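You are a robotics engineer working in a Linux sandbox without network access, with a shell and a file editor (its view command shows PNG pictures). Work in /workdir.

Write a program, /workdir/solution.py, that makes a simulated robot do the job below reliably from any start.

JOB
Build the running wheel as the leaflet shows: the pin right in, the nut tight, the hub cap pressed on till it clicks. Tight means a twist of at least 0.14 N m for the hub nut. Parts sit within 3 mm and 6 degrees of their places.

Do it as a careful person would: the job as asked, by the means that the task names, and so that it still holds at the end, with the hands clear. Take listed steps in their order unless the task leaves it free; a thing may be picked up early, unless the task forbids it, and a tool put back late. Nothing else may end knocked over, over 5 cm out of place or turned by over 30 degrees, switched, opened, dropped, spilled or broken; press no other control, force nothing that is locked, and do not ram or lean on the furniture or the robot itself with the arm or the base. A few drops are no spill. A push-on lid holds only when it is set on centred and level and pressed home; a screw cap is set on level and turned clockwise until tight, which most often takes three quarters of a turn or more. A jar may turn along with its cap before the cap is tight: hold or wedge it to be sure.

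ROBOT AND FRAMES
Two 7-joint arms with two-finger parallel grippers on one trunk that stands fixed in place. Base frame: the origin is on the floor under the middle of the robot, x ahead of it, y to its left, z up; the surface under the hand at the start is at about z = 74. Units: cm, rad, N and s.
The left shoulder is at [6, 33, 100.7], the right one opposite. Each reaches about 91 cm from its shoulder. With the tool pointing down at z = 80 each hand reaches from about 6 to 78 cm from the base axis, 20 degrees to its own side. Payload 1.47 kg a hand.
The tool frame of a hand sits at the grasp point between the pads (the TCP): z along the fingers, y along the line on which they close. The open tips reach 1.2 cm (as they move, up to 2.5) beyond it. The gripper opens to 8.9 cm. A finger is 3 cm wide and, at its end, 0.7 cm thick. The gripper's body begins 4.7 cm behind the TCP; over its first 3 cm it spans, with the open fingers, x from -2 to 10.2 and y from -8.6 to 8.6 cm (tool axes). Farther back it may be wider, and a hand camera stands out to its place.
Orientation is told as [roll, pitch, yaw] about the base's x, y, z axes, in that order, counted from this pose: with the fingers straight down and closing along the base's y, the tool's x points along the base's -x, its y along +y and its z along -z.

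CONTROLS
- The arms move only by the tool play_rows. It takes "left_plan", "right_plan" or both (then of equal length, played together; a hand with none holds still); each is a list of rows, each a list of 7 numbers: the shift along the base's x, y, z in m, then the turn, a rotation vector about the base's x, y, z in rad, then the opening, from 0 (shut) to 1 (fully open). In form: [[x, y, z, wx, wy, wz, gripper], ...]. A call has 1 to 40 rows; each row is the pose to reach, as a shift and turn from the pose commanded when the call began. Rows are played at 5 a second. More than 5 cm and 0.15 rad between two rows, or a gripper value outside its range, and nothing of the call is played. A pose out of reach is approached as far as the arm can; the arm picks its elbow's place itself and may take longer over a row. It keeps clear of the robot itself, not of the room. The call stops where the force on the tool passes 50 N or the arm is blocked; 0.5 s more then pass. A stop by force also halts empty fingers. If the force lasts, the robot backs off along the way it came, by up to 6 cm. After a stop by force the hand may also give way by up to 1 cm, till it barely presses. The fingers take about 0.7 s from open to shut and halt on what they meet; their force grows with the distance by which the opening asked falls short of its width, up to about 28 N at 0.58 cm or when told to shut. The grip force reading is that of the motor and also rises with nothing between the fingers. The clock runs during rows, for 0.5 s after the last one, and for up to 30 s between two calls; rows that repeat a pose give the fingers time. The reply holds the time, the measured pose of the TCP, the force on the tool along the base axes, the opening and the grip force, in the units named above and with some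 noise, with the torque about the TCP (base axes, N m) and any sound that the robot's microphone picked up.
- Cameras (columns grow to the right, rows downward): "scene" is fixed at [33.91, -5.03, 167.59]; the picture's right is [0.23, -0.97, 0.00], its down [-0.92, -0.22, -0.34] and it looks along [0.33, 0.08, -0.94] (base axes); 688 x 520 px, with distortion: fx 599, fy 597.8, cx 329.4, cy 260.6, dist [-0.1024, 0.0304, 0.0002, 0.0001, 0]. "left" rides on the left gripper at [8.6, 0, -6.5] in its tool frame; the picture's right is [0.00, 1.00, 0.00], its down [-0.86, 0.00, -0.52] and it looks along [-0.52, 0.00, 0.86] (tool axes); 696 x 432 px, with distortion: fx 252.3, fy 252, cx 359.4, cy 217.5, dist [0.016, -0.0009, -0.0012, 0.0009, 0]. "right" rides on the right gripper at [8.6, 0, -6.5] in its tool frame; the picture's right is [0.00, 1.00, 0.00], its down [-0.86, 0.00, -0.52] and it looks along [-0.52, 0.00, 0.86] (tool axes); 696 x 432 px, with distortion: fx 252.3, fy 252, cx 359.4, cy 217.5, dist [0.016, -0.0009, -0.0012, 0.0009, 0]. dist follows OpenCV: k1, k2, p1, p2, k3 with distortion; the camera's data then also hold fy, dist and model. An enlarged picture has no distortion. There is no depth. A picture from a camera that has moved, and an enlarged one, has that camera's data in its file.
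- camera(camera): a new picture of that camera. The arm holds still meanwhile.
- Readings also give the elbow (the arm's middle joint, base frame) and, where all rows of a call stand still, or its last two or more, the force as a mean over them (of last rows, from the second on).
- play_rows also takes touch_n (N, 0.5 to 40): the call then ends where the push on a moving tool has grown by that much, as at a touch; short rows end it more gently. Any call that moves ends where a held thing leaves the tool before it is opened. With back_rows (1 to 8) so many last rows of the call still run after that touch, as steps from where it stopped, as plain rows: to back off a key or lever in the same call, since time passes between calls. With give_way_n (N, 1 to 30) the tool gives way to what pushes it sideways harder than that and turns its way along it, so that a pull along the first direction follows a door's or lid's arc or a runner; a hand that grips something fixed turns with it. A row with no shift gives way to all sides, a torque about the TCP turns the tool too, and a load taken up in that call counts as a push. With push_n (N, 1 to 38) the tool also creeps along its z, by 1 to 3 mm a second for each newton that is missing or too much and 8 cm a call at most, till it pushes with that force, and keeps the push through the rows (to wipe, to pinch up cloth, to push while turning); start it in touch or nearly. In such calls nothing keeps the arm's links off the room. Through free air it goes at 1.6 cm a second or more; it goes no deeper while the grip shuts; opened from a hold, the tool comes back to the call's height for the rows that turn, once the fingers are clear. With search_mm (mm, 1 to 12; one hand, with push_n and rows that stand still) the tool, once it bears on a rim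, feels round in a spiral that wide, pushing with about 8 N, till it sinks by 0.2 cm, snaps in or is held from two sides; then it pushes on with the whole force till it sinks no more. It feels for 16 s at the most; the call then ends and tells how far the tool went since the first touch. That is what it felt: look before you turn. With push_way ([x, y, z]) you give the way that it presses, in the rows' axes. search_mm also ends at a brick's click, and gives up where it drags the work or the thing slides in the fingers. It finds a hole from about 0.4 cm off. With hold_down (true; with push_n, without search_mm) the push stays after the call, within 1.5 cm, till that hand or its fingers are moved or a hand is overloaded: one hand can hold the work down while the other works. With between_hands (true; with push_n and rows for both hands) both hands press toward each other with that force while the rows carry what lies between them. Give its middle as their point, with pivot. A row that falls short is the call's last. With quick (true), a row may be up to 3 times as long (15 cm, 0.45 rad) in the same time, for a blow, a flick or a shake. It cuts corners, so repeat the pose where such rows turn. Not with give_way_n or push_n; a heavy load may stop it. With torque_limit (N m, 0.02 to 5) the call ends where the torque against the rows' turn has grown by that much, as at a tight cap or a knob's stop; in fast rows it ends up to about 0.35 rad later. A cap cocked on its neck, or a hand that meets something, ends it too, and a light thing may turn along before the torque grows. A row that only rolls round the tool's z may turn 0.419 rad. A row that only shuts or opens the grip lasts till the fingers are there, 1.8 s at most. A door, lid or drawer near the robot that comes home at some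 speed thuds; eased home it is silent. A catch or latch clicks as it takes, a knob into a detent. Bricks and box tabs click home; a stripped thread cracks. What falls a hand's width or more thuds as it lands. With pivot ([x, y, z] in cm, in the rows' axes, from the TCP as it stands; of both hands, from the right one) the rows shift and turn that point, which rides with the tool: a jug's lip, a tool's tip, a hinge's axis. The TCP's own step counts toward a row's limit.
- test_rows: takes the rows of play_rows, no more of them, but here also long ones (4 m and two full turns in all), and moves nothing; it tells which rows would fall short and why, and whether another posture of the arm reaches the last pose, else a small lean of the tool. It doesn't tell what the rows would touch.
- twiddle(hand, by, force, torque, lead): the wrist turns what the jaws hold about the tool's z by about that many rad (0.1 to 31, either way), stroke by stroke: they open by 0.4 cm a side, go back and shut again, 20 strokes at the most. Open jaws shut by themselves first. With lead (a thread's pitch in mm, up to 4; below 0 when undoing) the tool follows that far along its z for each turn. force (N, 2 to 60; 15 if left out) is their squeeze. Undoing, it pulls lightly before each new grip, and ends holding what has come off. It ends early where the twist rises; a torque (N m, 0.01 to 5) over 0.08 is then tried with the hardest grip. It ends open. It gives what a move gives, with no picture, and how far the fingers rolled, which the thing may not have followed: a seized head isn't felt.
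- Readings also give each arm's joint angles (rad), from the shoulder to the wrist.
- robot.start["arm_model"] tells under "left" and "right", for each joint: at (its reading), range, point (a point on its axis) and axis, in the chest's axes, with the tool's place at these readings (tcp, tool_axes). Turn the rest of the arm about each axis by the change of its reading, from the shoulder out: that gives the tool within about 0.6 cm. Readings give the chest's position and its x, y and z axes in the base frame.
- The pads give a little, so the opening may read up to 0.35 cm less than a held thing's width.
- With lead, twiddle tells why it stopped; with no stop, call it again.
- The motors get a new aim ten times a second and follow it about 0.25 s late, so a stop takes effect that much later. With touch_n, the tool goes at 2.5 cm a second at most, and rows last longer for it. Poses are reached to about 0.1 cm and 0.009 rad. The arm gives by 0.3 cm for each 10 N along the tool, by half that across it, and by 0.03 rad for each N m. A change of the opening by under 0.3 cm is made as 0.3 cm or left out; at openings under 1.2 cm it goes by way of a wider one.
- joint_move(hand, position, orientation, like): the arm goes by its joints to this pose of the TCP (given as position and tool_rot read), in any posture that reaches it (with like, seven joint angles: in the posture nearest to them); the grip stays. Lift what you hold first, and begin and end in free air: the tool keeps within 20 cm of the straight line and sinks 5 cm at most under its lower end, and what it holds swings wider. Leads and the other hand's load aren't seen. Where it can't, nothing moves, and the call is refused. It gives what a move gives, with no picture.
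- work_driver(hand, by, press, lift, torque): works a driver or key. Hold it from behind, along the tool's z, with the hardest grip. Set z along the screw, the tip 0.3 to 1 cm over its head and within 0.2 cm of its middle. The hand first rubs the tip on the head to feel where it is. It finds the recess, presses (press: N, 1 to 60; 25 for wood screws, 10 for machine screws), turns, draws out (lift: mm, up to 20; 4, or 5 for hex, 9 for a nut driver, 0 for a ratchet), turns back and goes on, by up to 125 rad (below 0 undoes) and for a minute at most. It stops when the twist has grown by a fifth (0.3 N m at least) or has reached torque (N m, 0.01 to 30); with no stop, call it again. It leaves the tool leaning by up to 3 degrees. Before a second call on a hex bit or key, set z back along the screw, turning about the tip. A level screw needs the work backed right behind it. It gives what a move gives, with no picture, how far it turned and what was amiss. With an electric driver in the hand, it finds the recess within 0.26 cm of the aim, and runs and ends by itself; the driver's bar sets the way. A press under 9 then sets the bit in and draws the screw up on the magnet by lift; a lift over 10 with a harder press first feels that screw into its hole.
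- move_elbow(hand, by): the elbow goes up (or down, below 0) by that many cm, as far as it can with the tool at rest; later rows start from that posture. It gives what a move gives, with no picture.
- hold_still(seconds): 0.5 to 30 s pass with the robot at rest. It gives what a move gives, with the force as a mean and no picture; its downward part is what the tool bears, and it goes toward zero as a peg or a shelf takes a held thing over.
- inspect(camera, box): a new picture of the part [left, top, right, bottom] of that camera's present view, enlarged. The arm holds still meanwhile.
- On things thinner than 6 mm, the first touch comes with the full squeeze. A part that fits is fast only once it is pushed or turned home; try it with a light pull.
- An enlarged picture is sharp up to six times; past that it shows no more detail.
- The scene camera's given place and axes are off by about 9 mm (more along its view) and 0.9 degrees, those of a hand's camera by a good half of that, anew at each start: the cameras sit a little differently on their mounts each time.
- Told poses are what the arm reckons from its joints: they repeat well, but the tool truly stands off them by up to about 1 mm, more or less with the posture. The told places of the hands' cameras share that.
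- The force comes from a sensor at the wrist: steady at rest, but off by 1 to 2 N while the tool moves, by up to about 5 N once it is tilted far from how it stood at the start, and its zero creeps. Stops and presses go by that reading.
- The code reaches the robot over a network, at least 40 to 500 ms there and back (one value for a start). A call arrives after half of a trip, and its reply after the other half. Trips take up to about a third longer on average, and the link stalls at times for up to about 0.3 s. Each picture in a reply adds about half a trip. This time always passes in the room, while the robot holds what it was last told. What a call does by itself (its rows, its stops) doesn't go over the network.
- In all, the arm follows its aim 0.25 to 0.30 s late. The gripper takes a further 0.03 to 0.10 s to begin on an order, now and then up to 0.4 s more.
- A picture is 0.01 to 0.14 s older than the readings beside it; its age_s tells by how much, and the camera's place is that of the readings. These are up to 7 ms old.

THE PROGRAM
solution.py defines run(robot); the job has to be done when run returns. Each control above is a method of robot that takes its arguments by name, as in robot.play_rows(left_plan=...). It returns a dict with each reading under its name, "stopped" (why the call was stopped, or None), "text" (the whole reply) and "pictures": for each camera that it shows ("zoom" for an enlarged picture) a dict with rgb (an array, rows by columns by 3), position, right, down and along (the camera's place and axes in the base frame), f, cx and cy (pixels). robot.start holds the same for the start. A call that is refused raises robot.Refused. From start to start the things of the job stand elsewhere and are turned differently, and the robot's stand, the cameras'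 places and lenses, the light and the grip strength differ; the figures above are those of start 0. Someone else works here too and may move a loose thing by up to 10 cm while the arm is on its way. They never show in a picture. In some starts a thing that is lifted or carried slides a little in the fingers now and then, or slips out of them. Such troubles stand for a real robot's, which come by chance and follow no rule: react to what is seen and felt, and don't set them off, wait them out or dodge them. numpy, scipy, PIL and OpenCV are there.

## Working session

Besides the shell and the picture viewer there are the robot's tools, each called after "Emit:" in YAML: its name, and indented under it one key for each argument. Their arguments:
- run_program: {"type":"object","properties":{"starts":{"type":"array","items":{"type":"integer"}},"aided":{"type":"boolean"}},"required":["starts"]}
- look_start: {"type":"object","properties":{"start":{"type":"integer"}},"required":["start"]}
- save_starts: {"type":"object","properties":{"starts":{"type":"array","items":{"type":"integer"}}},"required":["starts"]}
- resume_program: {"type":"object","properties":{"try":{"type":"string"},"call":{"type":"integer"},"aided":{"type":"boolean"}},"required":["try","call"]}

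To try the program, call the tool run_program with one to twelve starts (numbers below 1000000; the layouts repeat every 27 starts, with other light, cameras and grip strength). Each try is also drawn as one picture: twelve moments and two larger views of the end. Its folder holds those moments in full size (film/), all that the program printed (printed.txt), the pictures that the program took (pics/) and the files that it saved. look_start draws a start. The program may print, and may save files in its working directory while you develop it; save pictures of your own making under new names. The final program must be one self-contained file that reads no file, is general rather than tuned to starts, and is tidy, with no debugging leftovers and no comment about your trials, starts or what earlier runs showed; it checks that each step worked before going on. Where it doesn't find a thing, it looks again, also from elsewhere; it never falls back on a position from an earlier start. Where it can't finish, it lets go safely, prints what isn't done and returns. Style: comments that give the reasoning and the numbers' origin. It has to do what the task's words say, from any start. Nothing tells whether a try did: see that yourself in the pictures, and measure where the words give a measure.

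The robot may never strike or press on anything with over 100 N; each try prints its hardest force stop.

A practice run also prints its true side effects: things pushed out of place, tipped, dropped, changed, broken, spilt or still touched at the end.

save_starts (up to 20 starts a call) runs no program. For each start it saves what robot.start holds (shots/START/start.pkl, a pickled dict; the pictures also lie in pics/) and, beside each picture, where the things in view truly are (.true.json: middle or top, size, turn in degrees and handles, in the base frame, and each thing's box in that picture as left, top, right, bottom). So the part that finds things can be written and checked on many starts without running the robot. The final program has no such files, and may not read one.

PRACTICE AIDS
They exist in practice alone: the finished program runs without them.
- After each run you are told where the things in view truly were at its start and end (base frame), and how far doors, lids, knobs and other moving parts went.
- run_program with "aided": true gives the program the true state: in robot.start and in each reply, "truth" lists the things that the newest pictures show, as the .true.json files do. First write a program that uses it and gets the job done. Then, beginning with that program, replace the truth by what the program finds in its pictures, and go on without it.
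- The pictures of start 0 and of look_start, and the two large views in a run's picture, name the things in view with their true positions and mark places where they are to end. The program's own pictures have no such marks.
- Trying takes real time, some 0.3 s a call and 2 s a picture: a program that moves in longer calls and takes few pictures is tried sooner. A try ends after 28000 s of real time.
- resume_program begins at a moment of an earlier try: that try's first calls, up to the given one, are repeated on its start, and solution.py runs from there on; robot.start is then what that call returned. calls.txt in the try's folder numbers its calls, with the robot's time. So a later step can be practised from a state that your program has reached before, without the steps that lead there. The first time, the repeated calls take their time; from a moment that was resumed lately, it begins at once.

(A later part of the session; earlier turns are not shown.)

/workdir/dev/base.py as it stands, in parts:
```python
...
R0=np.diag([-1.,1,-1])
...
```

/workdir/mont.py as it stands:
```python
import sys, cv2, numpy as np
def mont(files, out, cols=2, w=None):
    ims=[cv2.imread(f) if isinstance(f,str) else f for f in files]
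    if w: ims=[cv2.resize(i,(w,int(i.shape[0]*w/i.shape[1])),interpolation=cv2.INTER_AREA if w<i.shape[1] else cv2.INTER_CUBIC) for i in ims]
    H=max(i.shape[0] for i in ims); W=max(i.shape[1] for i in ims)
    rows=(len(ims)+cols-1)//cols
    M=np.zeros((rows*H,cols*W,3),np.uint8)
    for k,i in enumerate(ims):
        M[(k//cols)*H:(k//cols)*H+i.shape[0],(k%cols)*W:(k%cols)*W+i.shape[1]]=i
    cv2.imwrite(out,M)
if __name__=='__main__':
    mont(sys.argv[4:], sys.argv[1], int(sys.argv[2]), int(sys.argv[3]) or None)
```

Emit:
run_program:
  starts: [0,1,2,4]
  aided: true

```text
start 0: the program ran to its end; ended at 41 s after 32 calls; force stops 0; side effects: none; picture: runs/008_start0/film.png
truly, at the start (base frame, cm): wheel upright middle [63.7, -4.2, 79.8], turned -90.0 degrees; locking pin middle [47.1, -11.9, 74.6], turned -93.0 degrees; nylon washer middle [70.5, -12.2, 75.9], turned -90.0 degrees; nylon washer middle [70.5, -18.7, 75.9], turned -90.0 degrees; axle spacer middle [73.9, 11.4, 75.5], turned -72.0 degrees; ball bearing middle [64.5, -12.2, 76.0], turned -90.0 degrees; ball bearing middle [64.5, -18.7, 76.0], turned -90.0 degrees; wheel drum middle [64.1, 28.3, 78.0], turned -91.0 degrees; hub nut middle [57.0, -24.4, 75.6], turned -70.0 degrees; hub cap middle [48.8, -19.9, 75.7], turned 75.0 degrees; blue t-shirt middle [73.3, -38.7, 77.5], its own corners (two of the hem, then the upper outer ends) [[65.5, -39.4, 74.5], [72.7, -38.4, 74.5], [78.3, -48.8, 74.5], [67.9, -31.1, 74.5]], the middle of its top edge [81.8, -41.1, 74.9], 20% lying open; laundry basket middle [73.0, -40.0, 78.0], turned -90.0 degrees; wheel foot middle [64.0, 9.3, 77.1], turned -90.0 degrees; running wheel work board middle [63.0, 9.3, 75.1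], turned -90.0 degrees
truly, at the end (base frame, cm): wheel upright middle [63.7, -4.2, 79.8], turned -90.0 degrees; locking pin middle [47.1, -11.9, 74.6], turned -93.0 degrees; nylon washer middle [70.5, -12.2, 75.9], turned -90.0 degrees; nylon washer middle [70.5, -18.7, 75.9], turned -90.0 degrees; axle spacer middle [73.9, 11.4, 75.5], turned -72.0 degrees; ball bearing middle [64.5, -12.2, 76.0], turned -90.0 degrees; ball bearing middle [64.5, -18.7, 76.0], turned -90.0 degrees; wheel drum middle [64.1, 28.3, 78.0], turned -91.0 degrees; hub nut middle [57.0, -24.4, 75.6], turned -70.0 degrees; hub cap middle [48.8, -19.9, 75.7], turned 75.0 degrees; wheel foot middle [64.0, 9.3, 77.1], turned -90.0 degrees; running wheel work board middle [63.0, 9.3, 75.1], turned -90.0 degrees; blue t-shirt middle [73.3, -38.7, 77.5], its own corners (two of the hem, then the upper outer ends) [[65.5, -39.4, 74.5], [72.7, -38.4, 74.5], [78.3, -48.8, 74.5], [67.9, -31.1, 74.5]], the middle of its top edge [81.8, -41.1, 74.9], 20% lying open; laundry basket middle [73.0, -40.0, 78.0], turned -90.0 degrees; leaflet middle [92.7, 13.1, 87.3], turned -89.0 degrees
[63.   9.3 79.8]
right jm [ 45.04 -10.01  99.97] [ 0.545 -0.073 -0.01   2.028 -0.005  1.189 -2.609] None
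left jm [ 45.01  25.02 100.03] [ 0.22  -0.26  -0.016  2.215 -0.003  1.185 -2.936] None
right go [ 64.5 -12.2  82.4] -> [ 64.49 -12.2   82.58] rot err 0.007 F [ 0.1 -0.1 -0.1] op 8.88 q [ 0.379  0.654 -0.049  1.534  0.04   0.951 -2.819] None
right go [ 64.5 -12.2  82.4] -> [ 64.5  -12.21  82.31] rot err 0.003 F [-0.2  0.1  0.2] op 8.88 q [ 0.593  0.686 -0.326  1.529  0.251  0.965 -1.375] None
right go [ 64.5 -12.2  82.4] -> [ 64.47 -12.22  82.36] rot err 0.008 F [ 0.1  0.1 -0.2] op 8.88 q [ 0.81   0.761 -0.625  1.518  0.497  1.021  0.045] None
right go [ 59.338 -12.2    83.772] -> [ 59.31 -12.08  83.74] rot err 0.004 F [0.1 0.2 0.1] op 8.88 q [ 1.262  0.497 -0.777  2.279  0.48  -0.017  0.159] None
right go [ 64.5 -12.2  90.4] -> [ 64.55 -12.23  90.45] rot err 0.004 F [0.  0.3 0.2] op 8.88 q [ 1.121  1.051 -1.346  1.374  1.019  1.477  2.974] None
E [1. 0. 0.] [-0.06 -0.02 -0.12] [0.002, 0.0, 0.003]
E [0. 0. 0.] [-0.02 -0.14 -0.07] [0.002, -0.001, 0.002]
E [1. 0. 0.] [-0.09 -0.02 -0.07] [0.002, 0.0, 0.002]
E [0. 0. 0.] [-0.04 -0.09 -0.03] [0.002, -0.001, 0.002]
E [1. 0. 0.] [-0.05 -0.01 -0.08] [0.002, 0.0, 0.002]
E [0. 0. 0.] [ 0.02 -0.05 -0.03] [0.002, -0.001, 0.002]
E [0.3 0.  0. ] [-0.05 -0.02  0.  ] [0.002, -0.001, 0.003]
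E [0.6 0.  0. ] [ 0.   -0.07 -0.01] [0.002, -0.001, 0.002]
E [0.9 0.  0. ] [ 0.   -0.08 -0.01] [0.002, -0.001, 0.002]
E [1.2 0.  0. ] [-0.02 -0.03 -0.05] [0.002, -0.001, 0.002]
E [ 1.2   0.   -0.15] [ 0.   -0.05 -0.02] [0.002, -0.001, 0.002]
E [1.2 0.  0. ] [-0.01 -0.05 -0.05] [0.002, -0.001, 0.002]
E [ 1.2   0.   -0.15] [-0.02 -0.04 -0.  ] [0.002, -0.001, 0.002]
E [1.2 0.  0. ] [-0.01 -0.07 -0.05] [0.002, -0.001, 0.002]
E [ 1.2   0.   -0.15] [-0.03 -0.05 -0.  ] [0.002, -0.001, 0.002]
E [1.2 0.  0. ] [-0.01 -0.06 -0.04] [0.002, -0.001, 0.002]

start 1: the program ran to its end; ended at 35 s after 32 calls; force stops 0; side effects: none; picture: runs/008_start1/film.png
truly, at the start (base frame, cm): wheel upright middle [63.7, -4.2, 79.8], turned -90.0 degrees; locking pin middle [51.8, -6.3, 76.1], turned -90.0 degrees; nylon washer middle [70.5, -12.2, 75.9], turned -90.0 degrees; nylon washer middle [70.5, -18.7, 75.9], turned -90.0 degrees; axle spacer middle [74.5, 4.0, 75.5], turned 124.0 degrees; ball bearing middle [64.5, -12.2, 76.0], turned -90.0 degrees; ball bearing middle [64.5, -18.7, 76.0], turned -90.0 degrees; wheel drum middle [58.7, 31.8, 78.0], turned -98.0 degrees; hub nut middle [62.1, -24.2, 75.6], turned 116.0 degrees; hub cap middle [37.2, -15.9, 74.8], turned 125.0 degrees; wheel foot middle [64.0, 9.3, 77.1], turned -90.0 degrees; running wheel work board middle [63.0, 9.3, 75.1], turned -90.0 degrees
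truly, at the end (base frame, cm): wheel upright middle [63.7, -4.2, 79.8], turned -90.0 degrees; locking pin middle [51.8, -6.3, 76.1], turned -90.0 degrees; nylon washer middle [70.5, -12.2, 75.9], turned -90.0 degrees; nylon washer middle [70.5, -18.7, 75.9], turned -90.0 degrees; axle spacer middle [74.5, 4.0, 75.5], turned 124.0 degrees; ball bearing middle [64.5, -12.2, 76.0], turned -90.0 degrees; ball bearing middle [64.5, -18.7, 76.0], turned -90.0 degrees; wheel drum middle [58.7, 31.8, 78.0], turned -98.0 degrees; hub nut middle [62.1, -24.2, 75.6], turned 116.0 degrees; hub cap middle [37.2, -15.9, 74.8], turned 125.0 degrees; wheel foot middle [64.0, 9.3, 77.1], turned -90.0 degrees; running wheel work board middle [63.0, 9.3, 75.1], turned -90.0 degrees; blue t-shirt middle [73.2, -38.7, 77.5], its own corners (two of the hem, then the upper outer ends) [[65.5, -39.4, 74.5], [72.7, -38.5, 74.5], [78.3, -48.8, 74.5], [67.8, -31.2, 74.5]], the middle of its top edge [81.8, -41.1, 74.9], 20% lying open; laundry basket middle [73.0, -40.0, 78.0], turned -90.0 degrees; leaflet middle [90.3, 16.3, 87.3], turned -91.0 degrees
[63.   9.3 79.8]
right jm [44.94 -9.96 99.94] [ 0.559 -0.079 -0.021  2.035 -0.007  1.183 -2.602] None
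left jm [44.96 24.97 99.93] [ 0.218 -0.26  -0.014  2.218 -0.002  1.183 -2.934] None
right go [ 64.5 -12.2  82.4] -> [ 64.52 -12.22  82.56] rot err 0.007 F [ 0.2 -0.1 -0.2] op 8.89 q [ 0.382  0.661 -0.056  1.524  0.049  0.96  -2.831] None
right go [ 64.5 -12.2  82.4] -> [ 64.57 -12.23  82.4 ] rot err 0.004 F [ 0.2  0.1 -0.1] op 8.89 q [ 0.597  0.691 -0.333  1.518  0.258  0.977 -1.386] None
right go [ 64.5 -12.2  82.4] -> [ 64.5  -12.15  82.31] rot err 0.005 F [ 0.3  0.  -0.3] op 8.89 q [ 0.815  0.766 -0.634  1.513  0.506  1.026  0.049] None
right go [ 59.338 -12.2    83.772] -> [ 59.32 -12.24  83.75] rot err 0.005 F [ 0.2  0.1 -0.5] op 8.89 q [ 1.267  0.499 -0.782  2.281  0.494 -0.019  0.147] None
right go [ 64.5 -12.2  90.4] -> [ 64.49 -12.23  90.41] rot err 0.006 F [-0.2 -0.2 -0.5] op 8.89 q [ 1.126  1.049 -1.346  1.382  1.018  1.471  2.976] None
E [1. 0. 0.] [-0.05  0.08  0.  ] [0.004, -0.002, 0.0]
E [0. 0. 0.] [ 0.02 -0.01  0.05] [0.004, -0.005, -0.002]
E [1. 0. 0.] [-0.02  0.03  0.02] [0.004, -0.002, 0.0]
E [0. 0. 0.] [-0.04 -0.01 -0.03] [0.004, -0.004, -0.002]
E [1. 0. 0.] [-0.06  0.07  0.01] [0.004, -0.004, 0.0]
E [0. 0. 0.] [0.01 0.   0.02] [0.004, -0.004, -0.002]
E [0.3 0.  0. ] [-0.02  0.03  0.06] [0.004, -0.004, 0.0]
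E [0.6 0.  0. ] [0.02 0.02 0.02] [0.004, -0.004, -0.002]
E [0.9 0.  0. ] [0.02 0.06 0.04] [0.004, -0.004, 0.0]
E [1.2 0.  0. ] [ 0.    0.01 -0.01] [0.004, -0.004, 0.0]
E [ 1.2   0.   -0.15] [0.01 0.   0.03] [0.004, -0.004, 0.0]
E [1.2 0.  0. ] [-0.02 -0.05  0.03] [0.004, -0.004, -0.002]
E [ 1.2   0.   -0.15] [0.   0.01 0.03] [0.004, -0.004, -0.002]
E [1.2 0.  0. ] [-0.02  0.01  0.04] [0.004, -0.004, -0.002]
E [ 1.2   0.   -0.15] [-0.03  0.02 -0.02] [0.004, -0.004, 0.0]
E [1.2 0.  0. ] [-0.02  0.    0.04] [0.004, -0.004, -0.002]

start 2: the program ran to its end; ended at 41 s after 32 calls; force stops 0; side effects: none; picture: runs/008_start2/film.png
truly, at the start (base frame, cm): wheel upright middle [63.7, -4.2, 79.8], turned -90.0 degrees; locking pin middle [52.8, -12.0, 75.7], turned -73.0 degrees; nylon washer middle [70.5, -12.2, 75.9], turned -90.0 degrees; nylon washer middle [70.5, -18.7, 75.9], turned -90.0 degrees; axle spacer middle [74.1, -9.1, 75.5], turned -145.0 degrees; ball bearing middle [64.5, -12.2, 76.0], turned -90.0 degrees; ball bearing middle [64.5, -18.7, 76.0], turned -90.0 degrees; wheel drum middle [65.7, 31.8, 78.0], turned -70.0 degrees; hub nut middle [58.5, -18.7, 75.6], turned -90.0 degrees; hub cap middle [51.7, -26.4, 74.8], turned 175.0 degrees; wheel foot middle [64.0, 9.3, 77.1], turned -90.0 degrees; running wheel work board middle [63.0, 9.3, 75.1], turned -90.0 degrees; blue t-shirt middle [73.3, -38.7, 77.5], its own corners (two of the hem, then the upper outer ends) [[65.5, -39.4, 74.5], [72.7, -38.4, 74.5], [78.3, -48.8, 74.5], [67.9, -31.1, 74.5]], the middle of its top edge [81.8, -41.1, 74.9], 20% lying open
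truly, at the end (base frame, cm): wheel upright middle [63.7, -4.2, 79.8], turned -90.0 degrees; locking pin middle [52.8, -12.0, 75.7], turned -73.0 degrees; nylon washer middle [70.5, -12.2, 75.9], turned -90.0 degrees; nylon washer middle [70.5, -18.7, 75.9], turned -90.0 degrees; axle spacer middle [74.1, -9.1, 75.5], turned -145.0 degrees; ball bearing middle [64.5, -12.2, 76.0], turned -90.0 degrees; ball bearing middle [64.5, -18.7, 76.0], turned -90.0 degrees; wheel drum middle [65.7, 31.8, 78.0], turned -70.0 degrees; hub nut middle [58.5, -18.7, 75.6], turned -90.0 degrees; hub cap middle [51.7, -26.4, 74.8], turned 175.0 degrees; wheel foot middle [64.0, 9.3, 77.1], turned -90.0 degrees; running wheel work board middle [63.0, 9.3, 75.1], turned -90.0 degrees; blue t-shirt middle [73.3, -38.7, 77.5], its own corners (two of the hem, then the upper outer ends) [[65.5, -39.4, 74.5], [72.7, -38.4, 74.5], [78.3, -48.8, 74.5], [67.9, -31.1, 74.5]], the middle of its top edge [81.8, -41.1, 74.9], 20% lying open; laundry basket middle [73.0, -40.0, 78.0], turned -90.0 degrees; leaflet middle [90.7, 14.6, 87.3], turned -90.0 degrees
[63.   9.3 79.8]
right jm [ 44.99  -9.97 100.01] [ 0.546 -0.073 -0.014  2.026 -0.002  1.19  -2.606] None
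left jm [45.06 25.01 99.97] [ 0.216 -0.257 -0.014  2.211 -0.003  1.189 -2.937] None
right go [ 64.5 -12.2  82.4] -> [ 64.53 -12.24  82.48] rot err 0.003 F [ 0.1 -0.1 -0.1] op 8.88 q [ 0.38   0.661 -0.051  1.525  0.037  0.956 -2.82 ] None
right go [ 64.5 -12.2  82.4] -> [ 64.45 -12.15  82.43] rot err 0.007 F [-0.2  0.  -0.1] op 8.88 q [ 0.602  0.684 -0.333  1.531  0.251  0.965 -1.381] None
right go [ 64.5 -12.2  82.4] -> [ 64.56 -12.3   82.29] rot err 0.004 F [-0.2  0.  -0.1] op 8.88 q [ 0.81   0.768 -0.63   1.51   0.501  1.028  0.054] None
right go [ 59.338 -12.2    83.772] -> [ 59.33 -12.17  83.73] rot err 0.005 F [ 0.3  0.  -0.1] op 8.88 q [ 1.26   0.496 -0.777  2.278  0.489 -0.014  0.147] None
right go [ 64.5 -12.2  90.4] -> [ 64.46 -12.16  90.49] rot err 0.007 F [-0.2  0.1  0. ] op 8.88 q [ 1.117  1.047 -1.337  1.367  1.007  1.482  2.986] None
E [1. 0. 0.] [ 0.01  0.05 -0.1 ] [-0.002, 0.005, -0.002]
E [0. 0. 0.] [ 0.01 -0.02 -0.02] [-0.002, 0.003, -0.002]
E [1. 0. 0.] [-0.04 -0.01 -0.12] [-0.002, 0.005, -0.002]
E [0. 0. 0.] [ 0.03 -0.02 -0.04] [-0.002, 0.003, -0.002]
E [1. 0. 0.] [-0.01  0.04 -0.13] [-0.004, 0.005, -0.002]
E [0. 0. 0.] [-0.04 -0.07 -0.05] [-0.002, 0.005, -0.004]
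E [0.3 0.  0. ] [ 0.02  0.04 -0.1 ] [-0.002, 0.005, -0.002]
E [0.6 0.  0. ] [-0.02 -0.07 -0.07] [-0.002, 0.005, -0.002]
E [0.9 0.  0. ] [-0.04  0.01 -0.09] [-0.002, 0.005, -0.002]
E [1.2 0.  0. ] [ 0.03 -0.05 -0.04] [-0.002, 0.005, -0.002]
E [ 1.2   0.   -0.15] [ 0.02 -0.07 -0.07] [-0.002, 0.005, -0.002]
E [1.2 0.  0. ] [ 0.02 -0.05 -0.11] [-0.002, 0.005, -0.002]
E [ 1.2   0.   -0.15] [ 0.   -0.03 -0.09] [-0.002, 0.005, -0.002]
E [1.2 0.  0. ] [ 0.03 -0.02 -0.11] [-0.002, 0.005, -0.002]
E [ 1.2   0.   -0.15] [ 0.02 -0.02 -0.06] [-0.002, 0.005, -0.002]
E [1.2 0.  0. ] [ 0.02 -0.02 -0.11] [-0.002, 0.005, -0.002]

start 4: the program ran to its end; ended at 41 s after 32 calls; force stops 0; side effects: none; picture: runs/008_start4/film.png
truly, at the start (base frame, cm): wheel upright middle [63.7, -9.2, 79.8], turned -90.0 degrees; locking pin middle [51.8, -11.3, 76.1], turned -90.0 degrees; nylon washer middle [70.5, -17.2, 75.9], turned -90.0 degrees; nylon washer middle [70.5, -23.7, 75.9], turned -90.0 degrees; axle spacer middle [74.7, 0.2, 75.5], turned 60.0 degrees; ball bearing middle [64.5, -17.2, 76.0], turned -90.0 degrees; ball bearing middle [64.5, -23.7, 76.0], turned -90.0 degrees; wheel drum middle [67.1, 24.8, 78.0], turned -13.0 degrees; hub nut middle [56.9, -25.4, 75.6], turned -4.0 degrees; hub cap middle [44.9, -23.8, 74.8], turned 96.0 degrees; wheel foot middle [64.0, 4.3, 77.1], turned -90.0 degrees; running wheel work board middle [63.0, 4.3, 75.1], turned -90.0 degrees
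truly, at the end (base frame, cm): wheel upright middle [63.7, -9.2, 79.8], turned -90.0 degrees; locking pin middle [51.8, -11.3, 76.1], turned -90.0 degrees; nylon washer middle [70.5, -17.2, 75.9], turned -90.0 degrees; nylon washer middle [70.5, -23.7, 75.9], turned -90.0 degrees; axle spacer middle [74.7, 0.2, 75.5], turned 60.0 degrees; ball bearing middle [64.5, -17.2, 76.0], turned -90.0 degrees; ball bearing middle [64.5, -23.7, 76.0], turned -90.0 degrees; wheel drum middle [67.1, 24.8, 78.0], turned -13.0 degrees; hub nut middle [56.9, -25.4, 75.6], turned -4.0 degrees; hub cap middle [44.9, -23.8, 74.8], turned 96.0 degrees; wheel foot middle [64.0, 4.3, 77.1], turned -90.0 degrees; running wheel work board middle [63.0, 4.3, 75.1], turned -90.0 degrees; blue t-shirt middle [73.3, -43.7, 77.5], its own corners (two of the hem, then the upper outer ends) [[65.5, -44.4, 74.5], [72.7, -43.4, 74.5], [78.4, -53.8, 74.5], [67.9, -36.1, 74.5]], the middle of its top edge [81.8, -46.1, 74.9], 20% lying open; laundry basket middle [73.0, -45.0, 78.0], turned -90.0 degrees; leaflet middle [91.1, 10.0, 87.3], turned -86.0 degrees
[63.   4.3 79.8]
right jm [45.03 -9.93 99.98] [ 0.529 -0.07   0.007  2.025 -0.002  1.192 -2.608] None
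left jm [ 44.95  24.97 100.01] [ 0.208 -0.264 -0.003  2.22  -0.003  1.182 -2.934] None
right go [ 64.5 -17.2  82.4] -> [ 64.46 -17.26  82.48] rot err 0.004 F [-0.2  0.  -0.6] op 8.87 q [ 0.316  0.606 -0.065  1.62   0.049  0.916 -2.911] None
right go [ 64.5 -17.2  82.4] -> [ 64.49 -17.15  82.45] rot err 0.003 F [ 0.1 -0.6 -0.5] op 8.87 q [ 0.569  0.641 -0.377  1.613  0.276  0.935 -1.475] None
right go [ 64.5 -17.2  82.4] -> [ 64.48 -17.23  82.31] rot err 0.005 F [-0.5 -0.2 -0.1] op 8.87 q [ 0.766  0.717 -0.641  1.599  0.49   0.99  -0.028] None
right go [ 59.338 -17.2    83.772] -> [ 59.27 -17.25  83.81] rot err 0.003 F [-0.5  0.4 -1. ] op 8.87 q [ 1.089  0.407 -0.665  2.346  0.595 -0.082 -0.072] None
right go [ 64.5 -17.2  90.4] -> [ 64.66 -17.21  90.33] rot err 0.004 F [-0.5 -0.4 -0.5] op 8.87 q [ 1.103  1.052 -1.389  1.454  1.035  1.471  2.866] None
E [1. 0. 0.] [-0.09  0.01  0.02] [0.002, -0.002, 0.004]
E [0. 0. 0.] [-0.07 -0.03 -0.02] [0.002, -0.003, 0.002]
E [1. 0. 0.] [-0.1   0.   -0.01] [0.002, -0.002, 0.004]
E [0. 0. 0.] [-0.07  0.02 -0.02] [0.002, -0.003, 0.002]
E [1. 0. 0.] [-0.13  0.03 -0.04] [0.002, -0.002, 0.004]
E [0. 0. 0.] [-0.09  0.03 -0.06] [0.002, -0.003, 0.002]
E [0.3 0.  0. ] [-0.06  0.   -0.04] [0.002, -0.002, 0.002]
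E [0.6 0.  0. ] [-0.05  0.06 -0.01] [0.002, -0.002, 0.004]
E [0.9 0.  0. ] [-0.06 -0.03  0.  ] [0.002, -0.002, 0.002]
E [1.2 0.  0. ] [-0.03  0.04  0.03] [0.002, -0.002, 0.004]
E [ 1.2   0.   -0.15] [-0.03  0.01  0.  ] [0.002, -0.003, 0.002]
E [1.2 0.  0. ] [-0.03  0.    0.04] [0.002, -0.003, 0.002]
E [ 1.2   0.   -0.15] [-0.04  0.    0.  ] [0.002, -0.002, 0.002]
E [1.2 0.  0. ] [-0.06  0.   -0.01] [0.002, -0.003, 0.002]
E [ 1.2   0.   -0.15] [-0.04 -0.01  0.01] [0.002, -0.003, 0.002]
E [1.2 0.  0. ] [-0.05  0.02 -0.02] [0.002, -0.003, 0.002]
```

```bash
cd /workdir
cat > dev/t.py <<'E'
exec(open('dev/base.py').read())
np.set_printoptions(precision=4)
for s in range(0,8):
    st=pickle.load(open(f'shots/{s}/start.pkl','rb'))
    for side in ('left','right'):
        p=np.array(st[side+'_position']); R=Rot.from_euler('xyz',st[side+'_tool_rot']).as_matrix()@R0; c=st['pictures'][side]
        print(s,side,R.T@(c['position']-p),R.T@c['along'],R.T@c['right'],c['f'],c['cx'],c['cy'],c['rgb'].shape,c['dist'][:2])
b,log=pickle.load(open('runs/008_start1/cal.pkl','rb'))
for tag,side,p,R,op,c in log: print(tag,side,R.T@(c['position']-p),R.T@c['along'],R.T@c['right'],c['f'],c['cx'],c['cy'],c['rgb'].shape)
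from mont import mont
ims=[]
for s in (0,1,2,4):
    b,log=pickle.load(open(f'runs/008_start{s}/cal.pkl','rb')); ims+=[l[5]['rgb'][...,::-1] for l in log[:2]+log[4:6]]
mont(ims,'v/a.png',4,400)
E
PYTHONPATH=. python3 dev/t.py
```

```text
Traceback (most recent call last):
  File "/workdir/dev/t.py", line 1, in <module>
    exec(open('dev/base.py').read())
    ~~~~^^^^^^^^^^^^^^^^^^^^^^^^^^^^
  File "<string>", line 1, in <module>
ModuleNotFoundError: No module named 'cv2'
```

View /workdir/v/a.png

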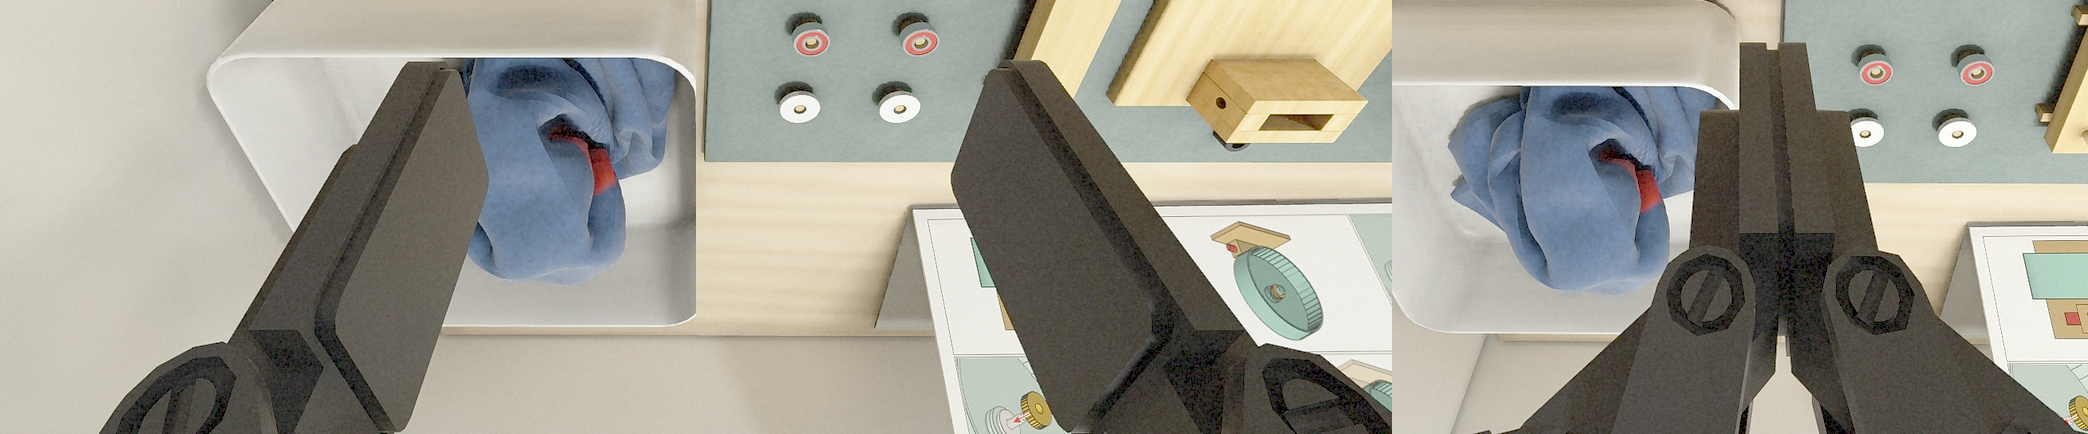

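```bash
cd /workdir; cp mont.py dev/; python3 dev/t.py
```

```text
0 left [ 8.7199  0.0674 -6.43  ] [-0.5171 -0.      0.8559] [-0.0015  1.     -0.0009] 252.3 359.4 217.5 (432, 696, 3) [ 0.016  -0.0009]
0 right [ 8.7072 -0.07   -6.4074] [-0.5154  0.0007  0.857 ] [ 0.0002  1.     -0.0007] 252.3 359.4 217.5 (432, 696, 3) [ 0.016  -0.0009]
1 left [ 8.3502  0.0526 -6.1801] [-0.5177 -0.0007  0.8556] [-0.0009  1.      0.0002] 252.3 359.4 217.5 (432, 696, 3) [ 0.016  -0.0009]
1 right [ 8.66  0.12 -6.47] [-0.5181 -0.0006  0.8554] [-0.0012  1.      0.    ] 252.3 359.4 217.5 (432, 696, 3) [ 0.016  -0.0009]
2 left [ 8.5702 -0.0929 -6.43  ] [-0.5161 -0.001   0.8565] [-0.002  1.     0.   ] 252.3 359.4 217.5 (432, 696, 3) [ 0.016  -0.0009]
2 right [ 8.5   0.05 -6.46] [-0.5169 -0.0004  0.856 ] [-0.0016  1.     -0.0004] 252.3 359.4 217.5 (432, 696, 3) [ 0.016  -0.0009]
3 left [ 8.6728  0.0573 -6.4427] [-0.5175  0.0013  0.8557] [ 0.0007  1.     -0.001 ] 252.3 359.4 217.5 (432, 696, 3) [ 0.016  -0.0009]
3 right [ 8.7101 -0.0226 -6.46  ] [-0.5179  0.0001  0.8555] [-0.0002  1.     -0.0002] 252.3 359.4 217.5 (432, 696, 3) [ 0.016  -0.0009]
4 left [ 8.6636 -0.0828 -6.4185] [-0.5163 -0.0017  0.8564] [-0.0008  1.      0.0016] 252.3 359.4 217.5 (432, 696, 3) [ 0.016  -0.0009]
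4 right [ 8.53   -0.063  -6.4799] [-0.516  -0.0014  0.8566] [-0.0006  1.      0.0013] 252.3 359.4 217.5 (432, 696, 3) [ 0.016  -0.0009]
5 left [ 8.74 -0.04 -6.45] [-0.5178  0.002   0.8555] [ 0.0007  1.     -0.002 ] 252.3 359.4 217.5 (432, 696, 3) [ 0.016  -0.0009]
5 right [ 8.6332 -0.097  -6.4426] [-0.5189  0.0027  0.8549] [ 0.0015  1.     -0.0022] 252.3 359.4 217.5 (432, 696, 3) [ 0.016  -0.0009]
6 left [ 8.6298  0.1273 -6.44  ] [-0.5172 -0.0003  0.8559] [-0.0006  1.      0.0001] 252.3 359.4 217.5 (432, 696, 3) [ 0.016  -0.0009]
6 right [ 8.75    0.0066 -6.43  ] [-0.5177 -0.001   0.8556] [0.0003 1.     0.0013] 252.3 359.4 217.5 (432, 696, 3) [ 0.016  -0.0009]
7 left [ 8.62 -0.09 -6.43] [-0.5162  0.0009  0.8564] [ 0.0005  1.     -0.0008] 252.3 359.4 217.5 (432, 696, 3) [ 0.016  -0.0009]
7 right [ 8.5  -0.01 -6.49] [-0.5158  0.0004  0.8567] [0.0012 1.     0.0001] 252.3 359.4 217.5 (432, 696, 3) [ 0.016  -0.0009]
finger right [ 8.6243  0.0598 -6.4747] [-0.5191  0.0009  0.8547] [ 0.0002  1.     -0.0009] 624.1 677.9 -92.8 (434, 696, 3)
finger right [ 8.6044  0.0698 -6.4746] [-0.5196  0.0015  0.8545] [ 0.0003  1.     -0.0015] 624.1 16.7 -92.4 (434, 696, 3)
finger left [ 8.3699  0.0228 -6.1701] [-0.5186  0.0001  0.855 ] [-0.0002  1.     -0.0001] 624.1 677.9 -92.8 (434, 696, 3)
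finger left [ 8.3699  0.0227 -6.1801] [-0.5188  0.0002  0.8549] [-0.0001  1.     -0.0002] 624.1 16.7 -92.4 (434, 696, 3)
bearing right [ 8.6422  0.1421 -6.4162] [-0.5188 -0.0004  0.8549] [-0.0008  1.     -0.    ] 1515.6 350.5 123.6 (434, 696, 3)
bearing right [ 8.7664  0.0016 -6.4513] [-0.5161  0.001   0.8566] [ 0.0004  1.     -0.0009] 1514.5 356.6 117.9 (434, 696, 3)
bearing right [ 8.6301 -0.1086 -6.4595] [-0.5152 -0.0007  0.8571] [-0.0006  1.      0.0005] 1514.5 344.5 111.8 (434, 696, 3)
bearing right [ 8.6344 -0.1292 -6.4546] [-0.5163  0.0003  0.8564] [ 0.0002  1.     -0.0003] 1514.5 356.6 267.9 (434, 696, 3)
bearing right [ 8.6445  0.1284 -6.4442] [-0.5174 -0.0001  0.8557] [-0.0013  1.     -0.0007] 1515.6 350.5 436.0 (434, 696, 3)
```

View /workdir/v/a.png

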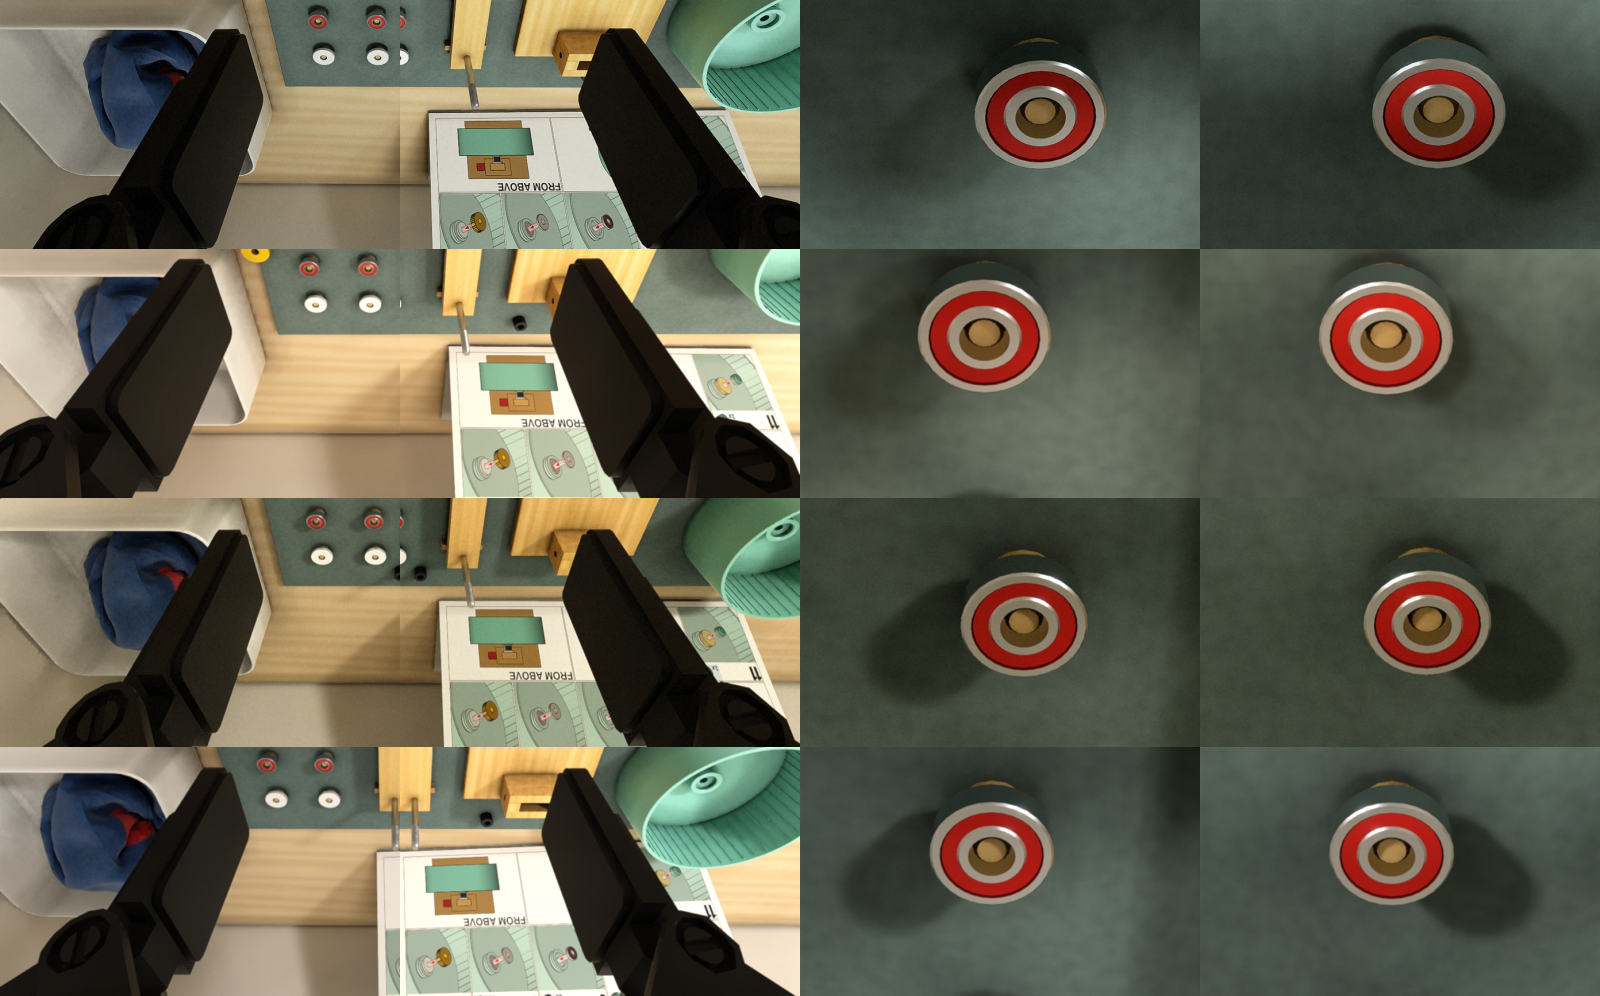

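```bash
cd /workdir; cat > dev/vis.py <<'E'
def unit(v):
    v=np.asarray(v,float); return v/np.maximum(np.linalg.norm(v,axis=-1,keepdims=True),1e-12)
def rotv(v): return cv2.Rodrigues(np.asarray(v,float))[0]
class View:
    def __init__(s,pic,C=None,R=None):
        s.rgb=pic['rgb'].astype(np.float32); s.f=np.array([pic['f'],pic.get('fy',pic['f'])]); s.c=np.array([pic['cx'],pic['cy']])
        s.dist=np.array(pic.get('dist',np.zeros(5)),float)
        s.C=np.array(pic['position'],float) if C is None else C
        s.R=np.array([pic['right'],pic['down'],pic['along']]).T if R is None else R
    def px(s,P):
        q=(np.asarray(P,float)-s.C)@s.R; z=np.maximum(q[...,2],.3); x=q[...,0]/z; y=q[...,1]/z
        k1,k2,p1,p2,_=s.dist; r=np.minimum(x*x+y*y,4); k=1+k1*r+k2*r*r
        return np.stack([x*k+2*p1*x*y+p2*(r+2*x*x),y*k+p1*(r+2*y*y)+2*p2*x*y],-1)*s.f+s.c
    def ray(s,uv):
        K=np.array([[s.f[0],0,s.c[0]],[0,s.f[1],s.c[1]],[0,0,1]]); uv=np.asarray(uv,float)
        n=cv2.undistortPoints(uv.reshape(-1,1,2),K,s.dist).reshape(uv.shape)
        return unit(np.concatenate([n,np.ones(uv.shape[:-1]+(1,))],-1)@s.R.T)
    def hit(s,uv,h,axis=2):
        d=s.ray(uv); return s.C+d*((h-s.C[axis])/d[...,axis])[...,None]
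def sample(img,uv):
    return cv2.remap(img,uv[...,0].astype(np.float32),uv[...,1].astype(np.float32),cv2.INTER_LINEAR,borderMode=cv2.BORDER_REPLICATE)
def line(a,b,inside,n=20):
    a,b=np.array(a,float),np.array(b,float); P=a+np.linspace(0,1,n)[:,None]*(b-a)
    return np.stack([P,P+.01*unit(b-a),P+.01*np.array(inside,float)],1)
def normals(view,E):
    u=view.px(E); t=unit(u[:,1]-u[:,0]); n=np.stack([t[:,1],-t[:,0]],1)
    n*=np.where(((u[:,2]-u[:,0])*n).sum(1)>0,-1,1)[:,None]
    return u[:,0],n
def find_edges(img,u,n,w,signed):
    k=np.arange(-w-1,w+2); prof=sample(img,u[:,None]+n[:,None]*k[None,:,None]); d=(prof[:,:-2]-prof[:,2:])/2
    g=np.linalg.norm(d,axis=2) if d.ndim==3 else (np.maximum(d,0) if signed else abs(d))
    peak=np.zeros_like(g,bool); peak[:,1:-1]=(g[:,1:-1]>=g[:,:-2])&(g[:,1:-1]>g[:,2:])
    j=np.clip(np.argmax(peak*np.sqrt(g)*np.exp(-.5*(k[1:-1]/(.8*w))**2),1),1,2*w-1); i=np.arange(len(u))
    a,b,c=g[i,j-1],g[i,j],g[i,j+1]; off=k[1:-1][j]+np.clip(.5*(a-c)/np.minimum(a-2*b+c,-1e-9),-1,1)
    H,W=img.shape[:2]; ok=(u[:,0]>3)&(u[:,0]<W-4)&(u[:,1]>3)&(u[:,1]<H-4)
    return u+n*off[:,None],b*peak[i,j]*ok
def draw(view,E,found=None,gamma=1):
    im=np.ascontiguousarray((255*(view.rgb[...,::-1]/255)**gamma).astype(np.uint8))
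    for u in view.px(E[:,0]): cv2.circle(im,tuple(np.round(np.clip(u,-9999,9999)*8).astype(int)),10,(255,0,255),-1,cv2.LINE_AA,3)
    return im
E
cat > dev/t.py <<'E'
exec(open('dev/base.py').read()); exec(open('dev/vis.py').read())
from mont import mont
from scipy.optimize import least_squares
names='padx pady padz fx fy fz bx by bz'.split()
G0=np.array([1.5,4.44,1.15,1.6,5.15,1.25,.8,5.8,.4])
def fingers(G,s):
    padx,pady,padz,fx,fy,fz,bx,by,bz=G
    return np.concatenate([line([-padx,s*pady,padz-.6],[-padx,s*pady,-1.8],[1,0,0],30),line([-1,s*pady,padz],[1,s*pady,padz],[0,0,-1],20),
       line([fx,s*fy,fz-.5],[fx,s*fy,-.2],[0,-s,0],15), line([bx,s*by,bz-.6],[bx,s*by,-2],[0,-s,0],20)])
MR=np.array([[0,1,0],[-.856,0,-.517],[-.517,0,.856]]).T; MR=Rot.from_matrix(MR).as_matrix(); MC=np.array([8.65,0,-6.45])
ims=[]
b,log=pickle.load(open(f'runs/008_start0/cal.pkl','rb'))
for l,s in zip(log[:2],(-1,1)):
    v=View(l[5],MC,MR); ims.append(draw(v,fingers(G0,s),gamma=.5))
mont(ims,'v/a.png',2)
E
python3 dev/t.py
```

```text
(no output)
```

View /workdir/v/a.png

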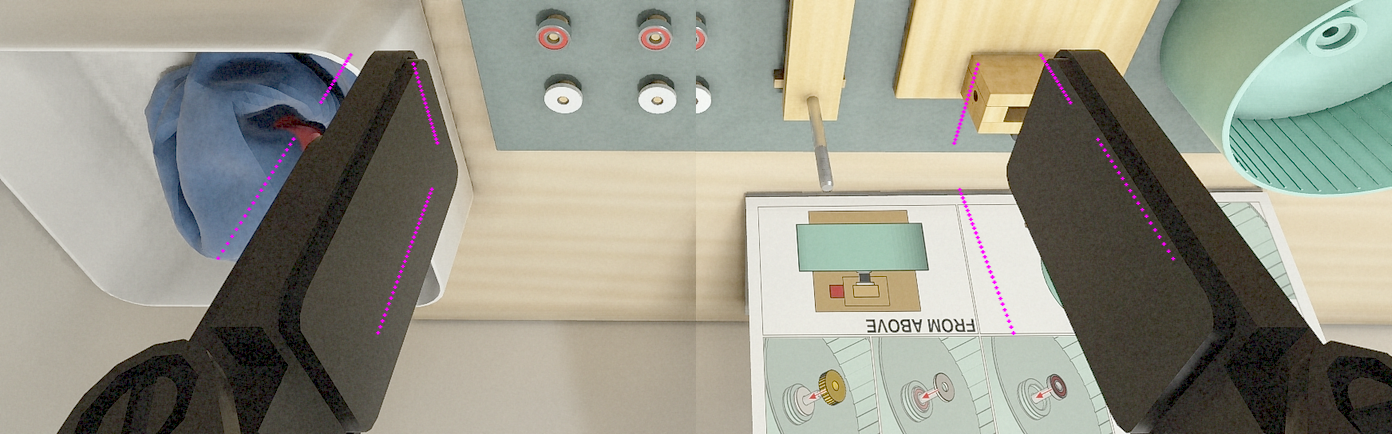

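```bash
cd /workdir; cat >> dev/vis.py <<'E'
MR=Rot.from_matrix(np.array([[0,1,0],[-.856,0,-.517],[-.517,0,.856]]).T).as_matrix(); MC=np.array([8.65,0,-6.45])
def circ(c,a,r,n=48,inward=1,lo=0,hi=2*np.pi,ref=(.3,.5,.1)):
    a=unit(a); e1=unit(np.array(ref)-a*(a@ref)); e2=np.cross(a,e1); t=np.linspace(lo,hi,n,endpoint=False)[:,None]
    d=np.cos(t)*e1+np.sin(t)*e2; P=np.array(c)+r*d
    return np.stack([P,P+.01*np.cross(a,d),P-.01*inward*d],1)
from scipy.optimize import least_squares
def icp(obs,x0,sig,wins,signed=True,verbose=False):
    """obs(x) -> list of (view, img, E)"""
    x=np.array(x0,float); x0=x.copy(); sig=np.array(sig,float)
    for w in wins:
        F=[]
        for v,img,E in obs(x):
            u,n=normals(v,E); f,g=find_edges(img,u,n,w,signed); F.append((f,n,np.clip(g/(.5*np.median(g)+1e-6),0,1)))
        def res(x): return np.concatenate([((v.px(E[:,0])-f)*n).sum(1)*g for (v,img,E),(f,n,g) in zip(obs(x),F)])
        sc=max(.3,w/6)
        for it in range(4):
            r=res(x); J=np.stack([(res(x+np.eye(len(x))[i]*1e-4)-r)/1e-4 for i in range(len(x))],1); W=1/(1+(r/sc)**2)/sc**2*.2
            A=J.T@(J*W[:,None])+np.diag(sig**-2.); x=x-np.linalg.solve(A,J.T@(W*r)+(x-x0)/sig**2)
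    r=res(x); return x,np.median(abs(r)),np.sqrt(np.diag(np.linalg.inv(A)))
def blur(i,s=1): return cv2.GaussianBlur(i,(0,0),s)
E
cat > dev/t.py <<'E'
exec(open('dev/base.py').read()); exec(open('dev/vis.py').read())
from mont import mont
out={}
for mode in ('tool','cam'):
  for s in (0,1,2,4):
    b,log=pickle.load(open(f'runs/008_start{s}/cal.pkl','rb')); T=np.array([b[0]+1.5,b[1]-21.5,76.35])
    V=[]
    for l in log[4:]:
        v=View(l[5]); im=blur((v.rgb[...,0]-v.rgb[...,1])/(v.rgb.sum(2)+20)); p,R=l[2],l[3]
        R=v.R@MR.T; R=Rot.from_matrix(R).as_matrix()
        if mode=='cam': p=v.C-R@MC
        m=im>.25; ys,xs=np.nonzero(m); V.append((v,im,p,R,np.array([xs.mean(),ys.mean()])))
    def setv(x):
        for v,im,p,R,c in V: v.C=p+R@(MC+x[:3]); v.R=R@rotv(x[3:6])@MR
    def r0(x):
        setv(x); return np.r_[np.concatenate([v.px(T)-c for v,im,p,R,c in V]),x[:3]*3,x[3:]*300]
    x=least_squares(r0,np.zeros(6)).x
    def obs(x):
        setv(x); return [(v,im,np.concatenate([circ(T+x[6:9]+x[11+3*i:14+3*i],[0,0,1],x[9]),circ(T+x[6:9]+x[11+3*i:14+3*i],[0,0,1],x[10],inward=-1)])) for i,(v,im,p,R,c) in enumerate(V)]
    x,e,sd=icp(obs,np.r_[x,0,0,0,.9,.6,np.zeros(15)],[1]*3+[.012]*3+[.1,.1,.03,.1,.1]+[.02]*15,[20,10,6,3,3])
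    print(mode,s,x[:3],np.degrees(x[3:6]),x[6:11],round(e,2),'arm res',np.std(x[11:]).round(3)); out[mode,s]=x
print(sd[:11])
pickle.dump(out,open('v/calgt.pkl','wb'))
E
python3 dev/t.py
```

```text
tool 0 [-0.526 -0.528  0.674] [0.357 0.065 0.033] [-0.     0.04  -0.017  0.906  0.614] 0.37 arm res 0.017
tool 1 [-1.193  0.239  0.615] [-0.083  0.54   0.071] [ 0.006 -0.027 -0.002  0.892  0.609] 0.5 arm res 0.005
tool 2 [-0.481 -0.343  0.383] [ 0.327  1.106 -0.05 ] [ 0.006 -0.022 -0.     0.891  0.6  ] 0.42 arm res 0.007
tool 4 [-0.225  0.066 -0.121] [-0.332  0.291  0.086] [-0.045 -0.037 -0.017  0.899  0.613] 0.56 arm res 0.01
cam 0 [-0.059 -0.576  0.387] [ 0.282 -0.761  0.026] [-0.069 -0.061 -0.003  0.93   0.637] 0.23 arm res 0.007
cam 1 [-1.144  0.214  0.59 ] [-0.155  0.455  0.043] [ 0.01   0.099 -0.006  0.894  0.612] 0.56 arm res 0.006
cam 2 [-0.155 -0.341  0.304] [0.185 0.431 0.074] [0.116 0.042 0.    0.901 0.611] 0.53 arm res 0.003
cam 4 [-0.146  0.119  0.082] [-0.149 -0.207  0.153] [ 0.063 -0.085 -0.004  0.889  0.609] 0.46 arm res 0.016
[0.078 0.11  0.088 0.003 0.003 0.012 0.011 0.01  0.026 0.006 0.004]
```

```bash
cd /workdir; cat > dev/t.py <<'E'
exec(open('dev/base.py').read()); exec(open('dev/vis.py').read())
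from mont import mont
gt=pickle.load(open('v/calgt.pkl','rb'))
G0=np.array([1.5,4.44,1.15,1.6,5.15,1.25])
def fingers(G,s):
    padx,pady,padz,fx,fy,fz=G
    return np.concatenate([line([-padx,s*pady,padz-.7],[-padx,s*pady,-2.2],[1,0,0],30),line([-.9,s*pady,padz],[.9,s*pady,padz],[0,0,-1],20),
       line([fx,s*fy,fz-.6],[fx,s*fy,fz-1.6],[0,-s,0],15), line([fx-.2,s*(fy-.15),fz-.05],[fx-.2,s*(fy-.4),fz-.05],[0,0,-1],6)])
D=[]
for s in (0,1,2,4):
    b,log=pickle.load(open(f'runs/008_start{s}/cal.pkl','rb')); T=np.array([b[0]+1.5,b[1]-21.5,76.35]); V=[];F=[]
    for l in log[4:]:
        v=View(l[5]); V.append((v,blur((v.rgb[...,0]-v.rgb[...,1])/(v.rgb.sum(2)+20)),l[2],l[3]))
    for l in log[:2]:
        v=View(l[5]); F.append((v,-np.sqrt(blur(v.rgb.max(2),1))))
    D.append((T,V,F))
def obs(X):
    o=[]; G=X[:6]
    for k,(T,V,F) in enumerate(D):
        x=X[8+24*k:8+24*k+24]
        for i,(v,im,p,R) in enumerate(V):
            v.C=p+R@(MC+x[:3]); v.R=R@rotv(x[3:6])@MR; c=T+x[6:9]+x[9+3*i:12+3*i]
            if useb: o.append((v,im,np.concatenate([circ(c,[0,0,1],X[6],24),circ(c,[0,0,1],X[7],24,inward=-1)])))
        for (v,im),s in zip(F,(-1,1)):
            v.C=MC+x[:3]; v.R=rotv(x[3:6])@MR; o.append((v,im,fingers(G,s)))
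    return o
X=np.r_[G0,.895,.61,np.concatenate([np.r_[gt['tool',s][:9],np.zeros(15)] for s in (0,1,2,4)])]
sig=np.r_[[.2]*6,.02,.02,([.5]*3+[.012]*3+[.05,.05,.05]+[.03]*15)*4]
useb=True
X,e,sd=icp(obs,X,sig,[25,15,10,6,4,3])
print(X[:8],sd[:8],e)
for k in range(4): x=X[8+24*k:32+24*k]; print(x[:3],np.degrees(x[3:6]),x[6:9],x[9:].std())
useb=False
mont([draw(v,E,gamma=.5) for v,im,E in obs(X)[:4]],'v/a.png',2)
for v,im,E in obs(X):
    u,n=normals(v,E); f,g=find_edges(im,u,n,4,True); r=((f-u)*n).sum(1); print([ (round(np.median(a[:len(a)//2]),1).item(),round(np.median(a[len(a)//2:]),1).item()) for a in np.split(r,[30,50,65])])
E
time python3 dev/t.py
```

```text
[1.471 4.418 1.129 1.597 5.067 1.234 0.903 0.615] [0.1   0.05  0.079 0.071 0.059 0.08  0.004 0.003] 0.2963906732166455
[-0.568 -0.562  0.671] [0.108 0.172 0.27 ] [-0.002  0.04   0.004] 0.020319823156963873
[-1.101  0.292  0.456] [0.043 0.51  0.159] [-0.001 -0.034  0.007] 0.008978185327318523
[-0.07  -0.349  0.263] [0.112 0.171 0.257] [ 0.018 -0.018 -0.002] 0.013415028853782597
[-0.101  0.095 -0.069] [-0.052 -0.088 -0.219] [-0.025 -0.03  -0.054] 0.01137520666192448
[(-0.0, 0.3), (0.1, -0.0), (1.0, 1.1), (-0.1, 0.2)]
[(-0.0, 0.3), (0.1, -0.2), (0.2, 0.2), (0.1, 0.1)]
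[(-0.0, 0.1), (-0.1, -0.1), (-0.1, 1.0), (0.5, 0.3)]
[(-0.3, -0.0), (-0.0, -0.1), (-0.5, -0.6), (0.3, 0.2)]
[(-0.2, 0.3), (-0.1, 0.0), (0.1, 0.8), (-0.1, 0.0)]
[(-0.1, -0.0), (0.3, -0.0), (-0.3, 0.2), (-0.2, -0.2)]
[(-0.2, -0.0), (0.2, 0.1), (0.0, -0.1), (-0.4, -0.3)]
[(-0.4, 0.0), (-0.1, 0.0), (-0.1, -0.2), (-0.1, -0.3)]
real	0m13.156s
user	0m15.491s
sys	0m0.216s
```

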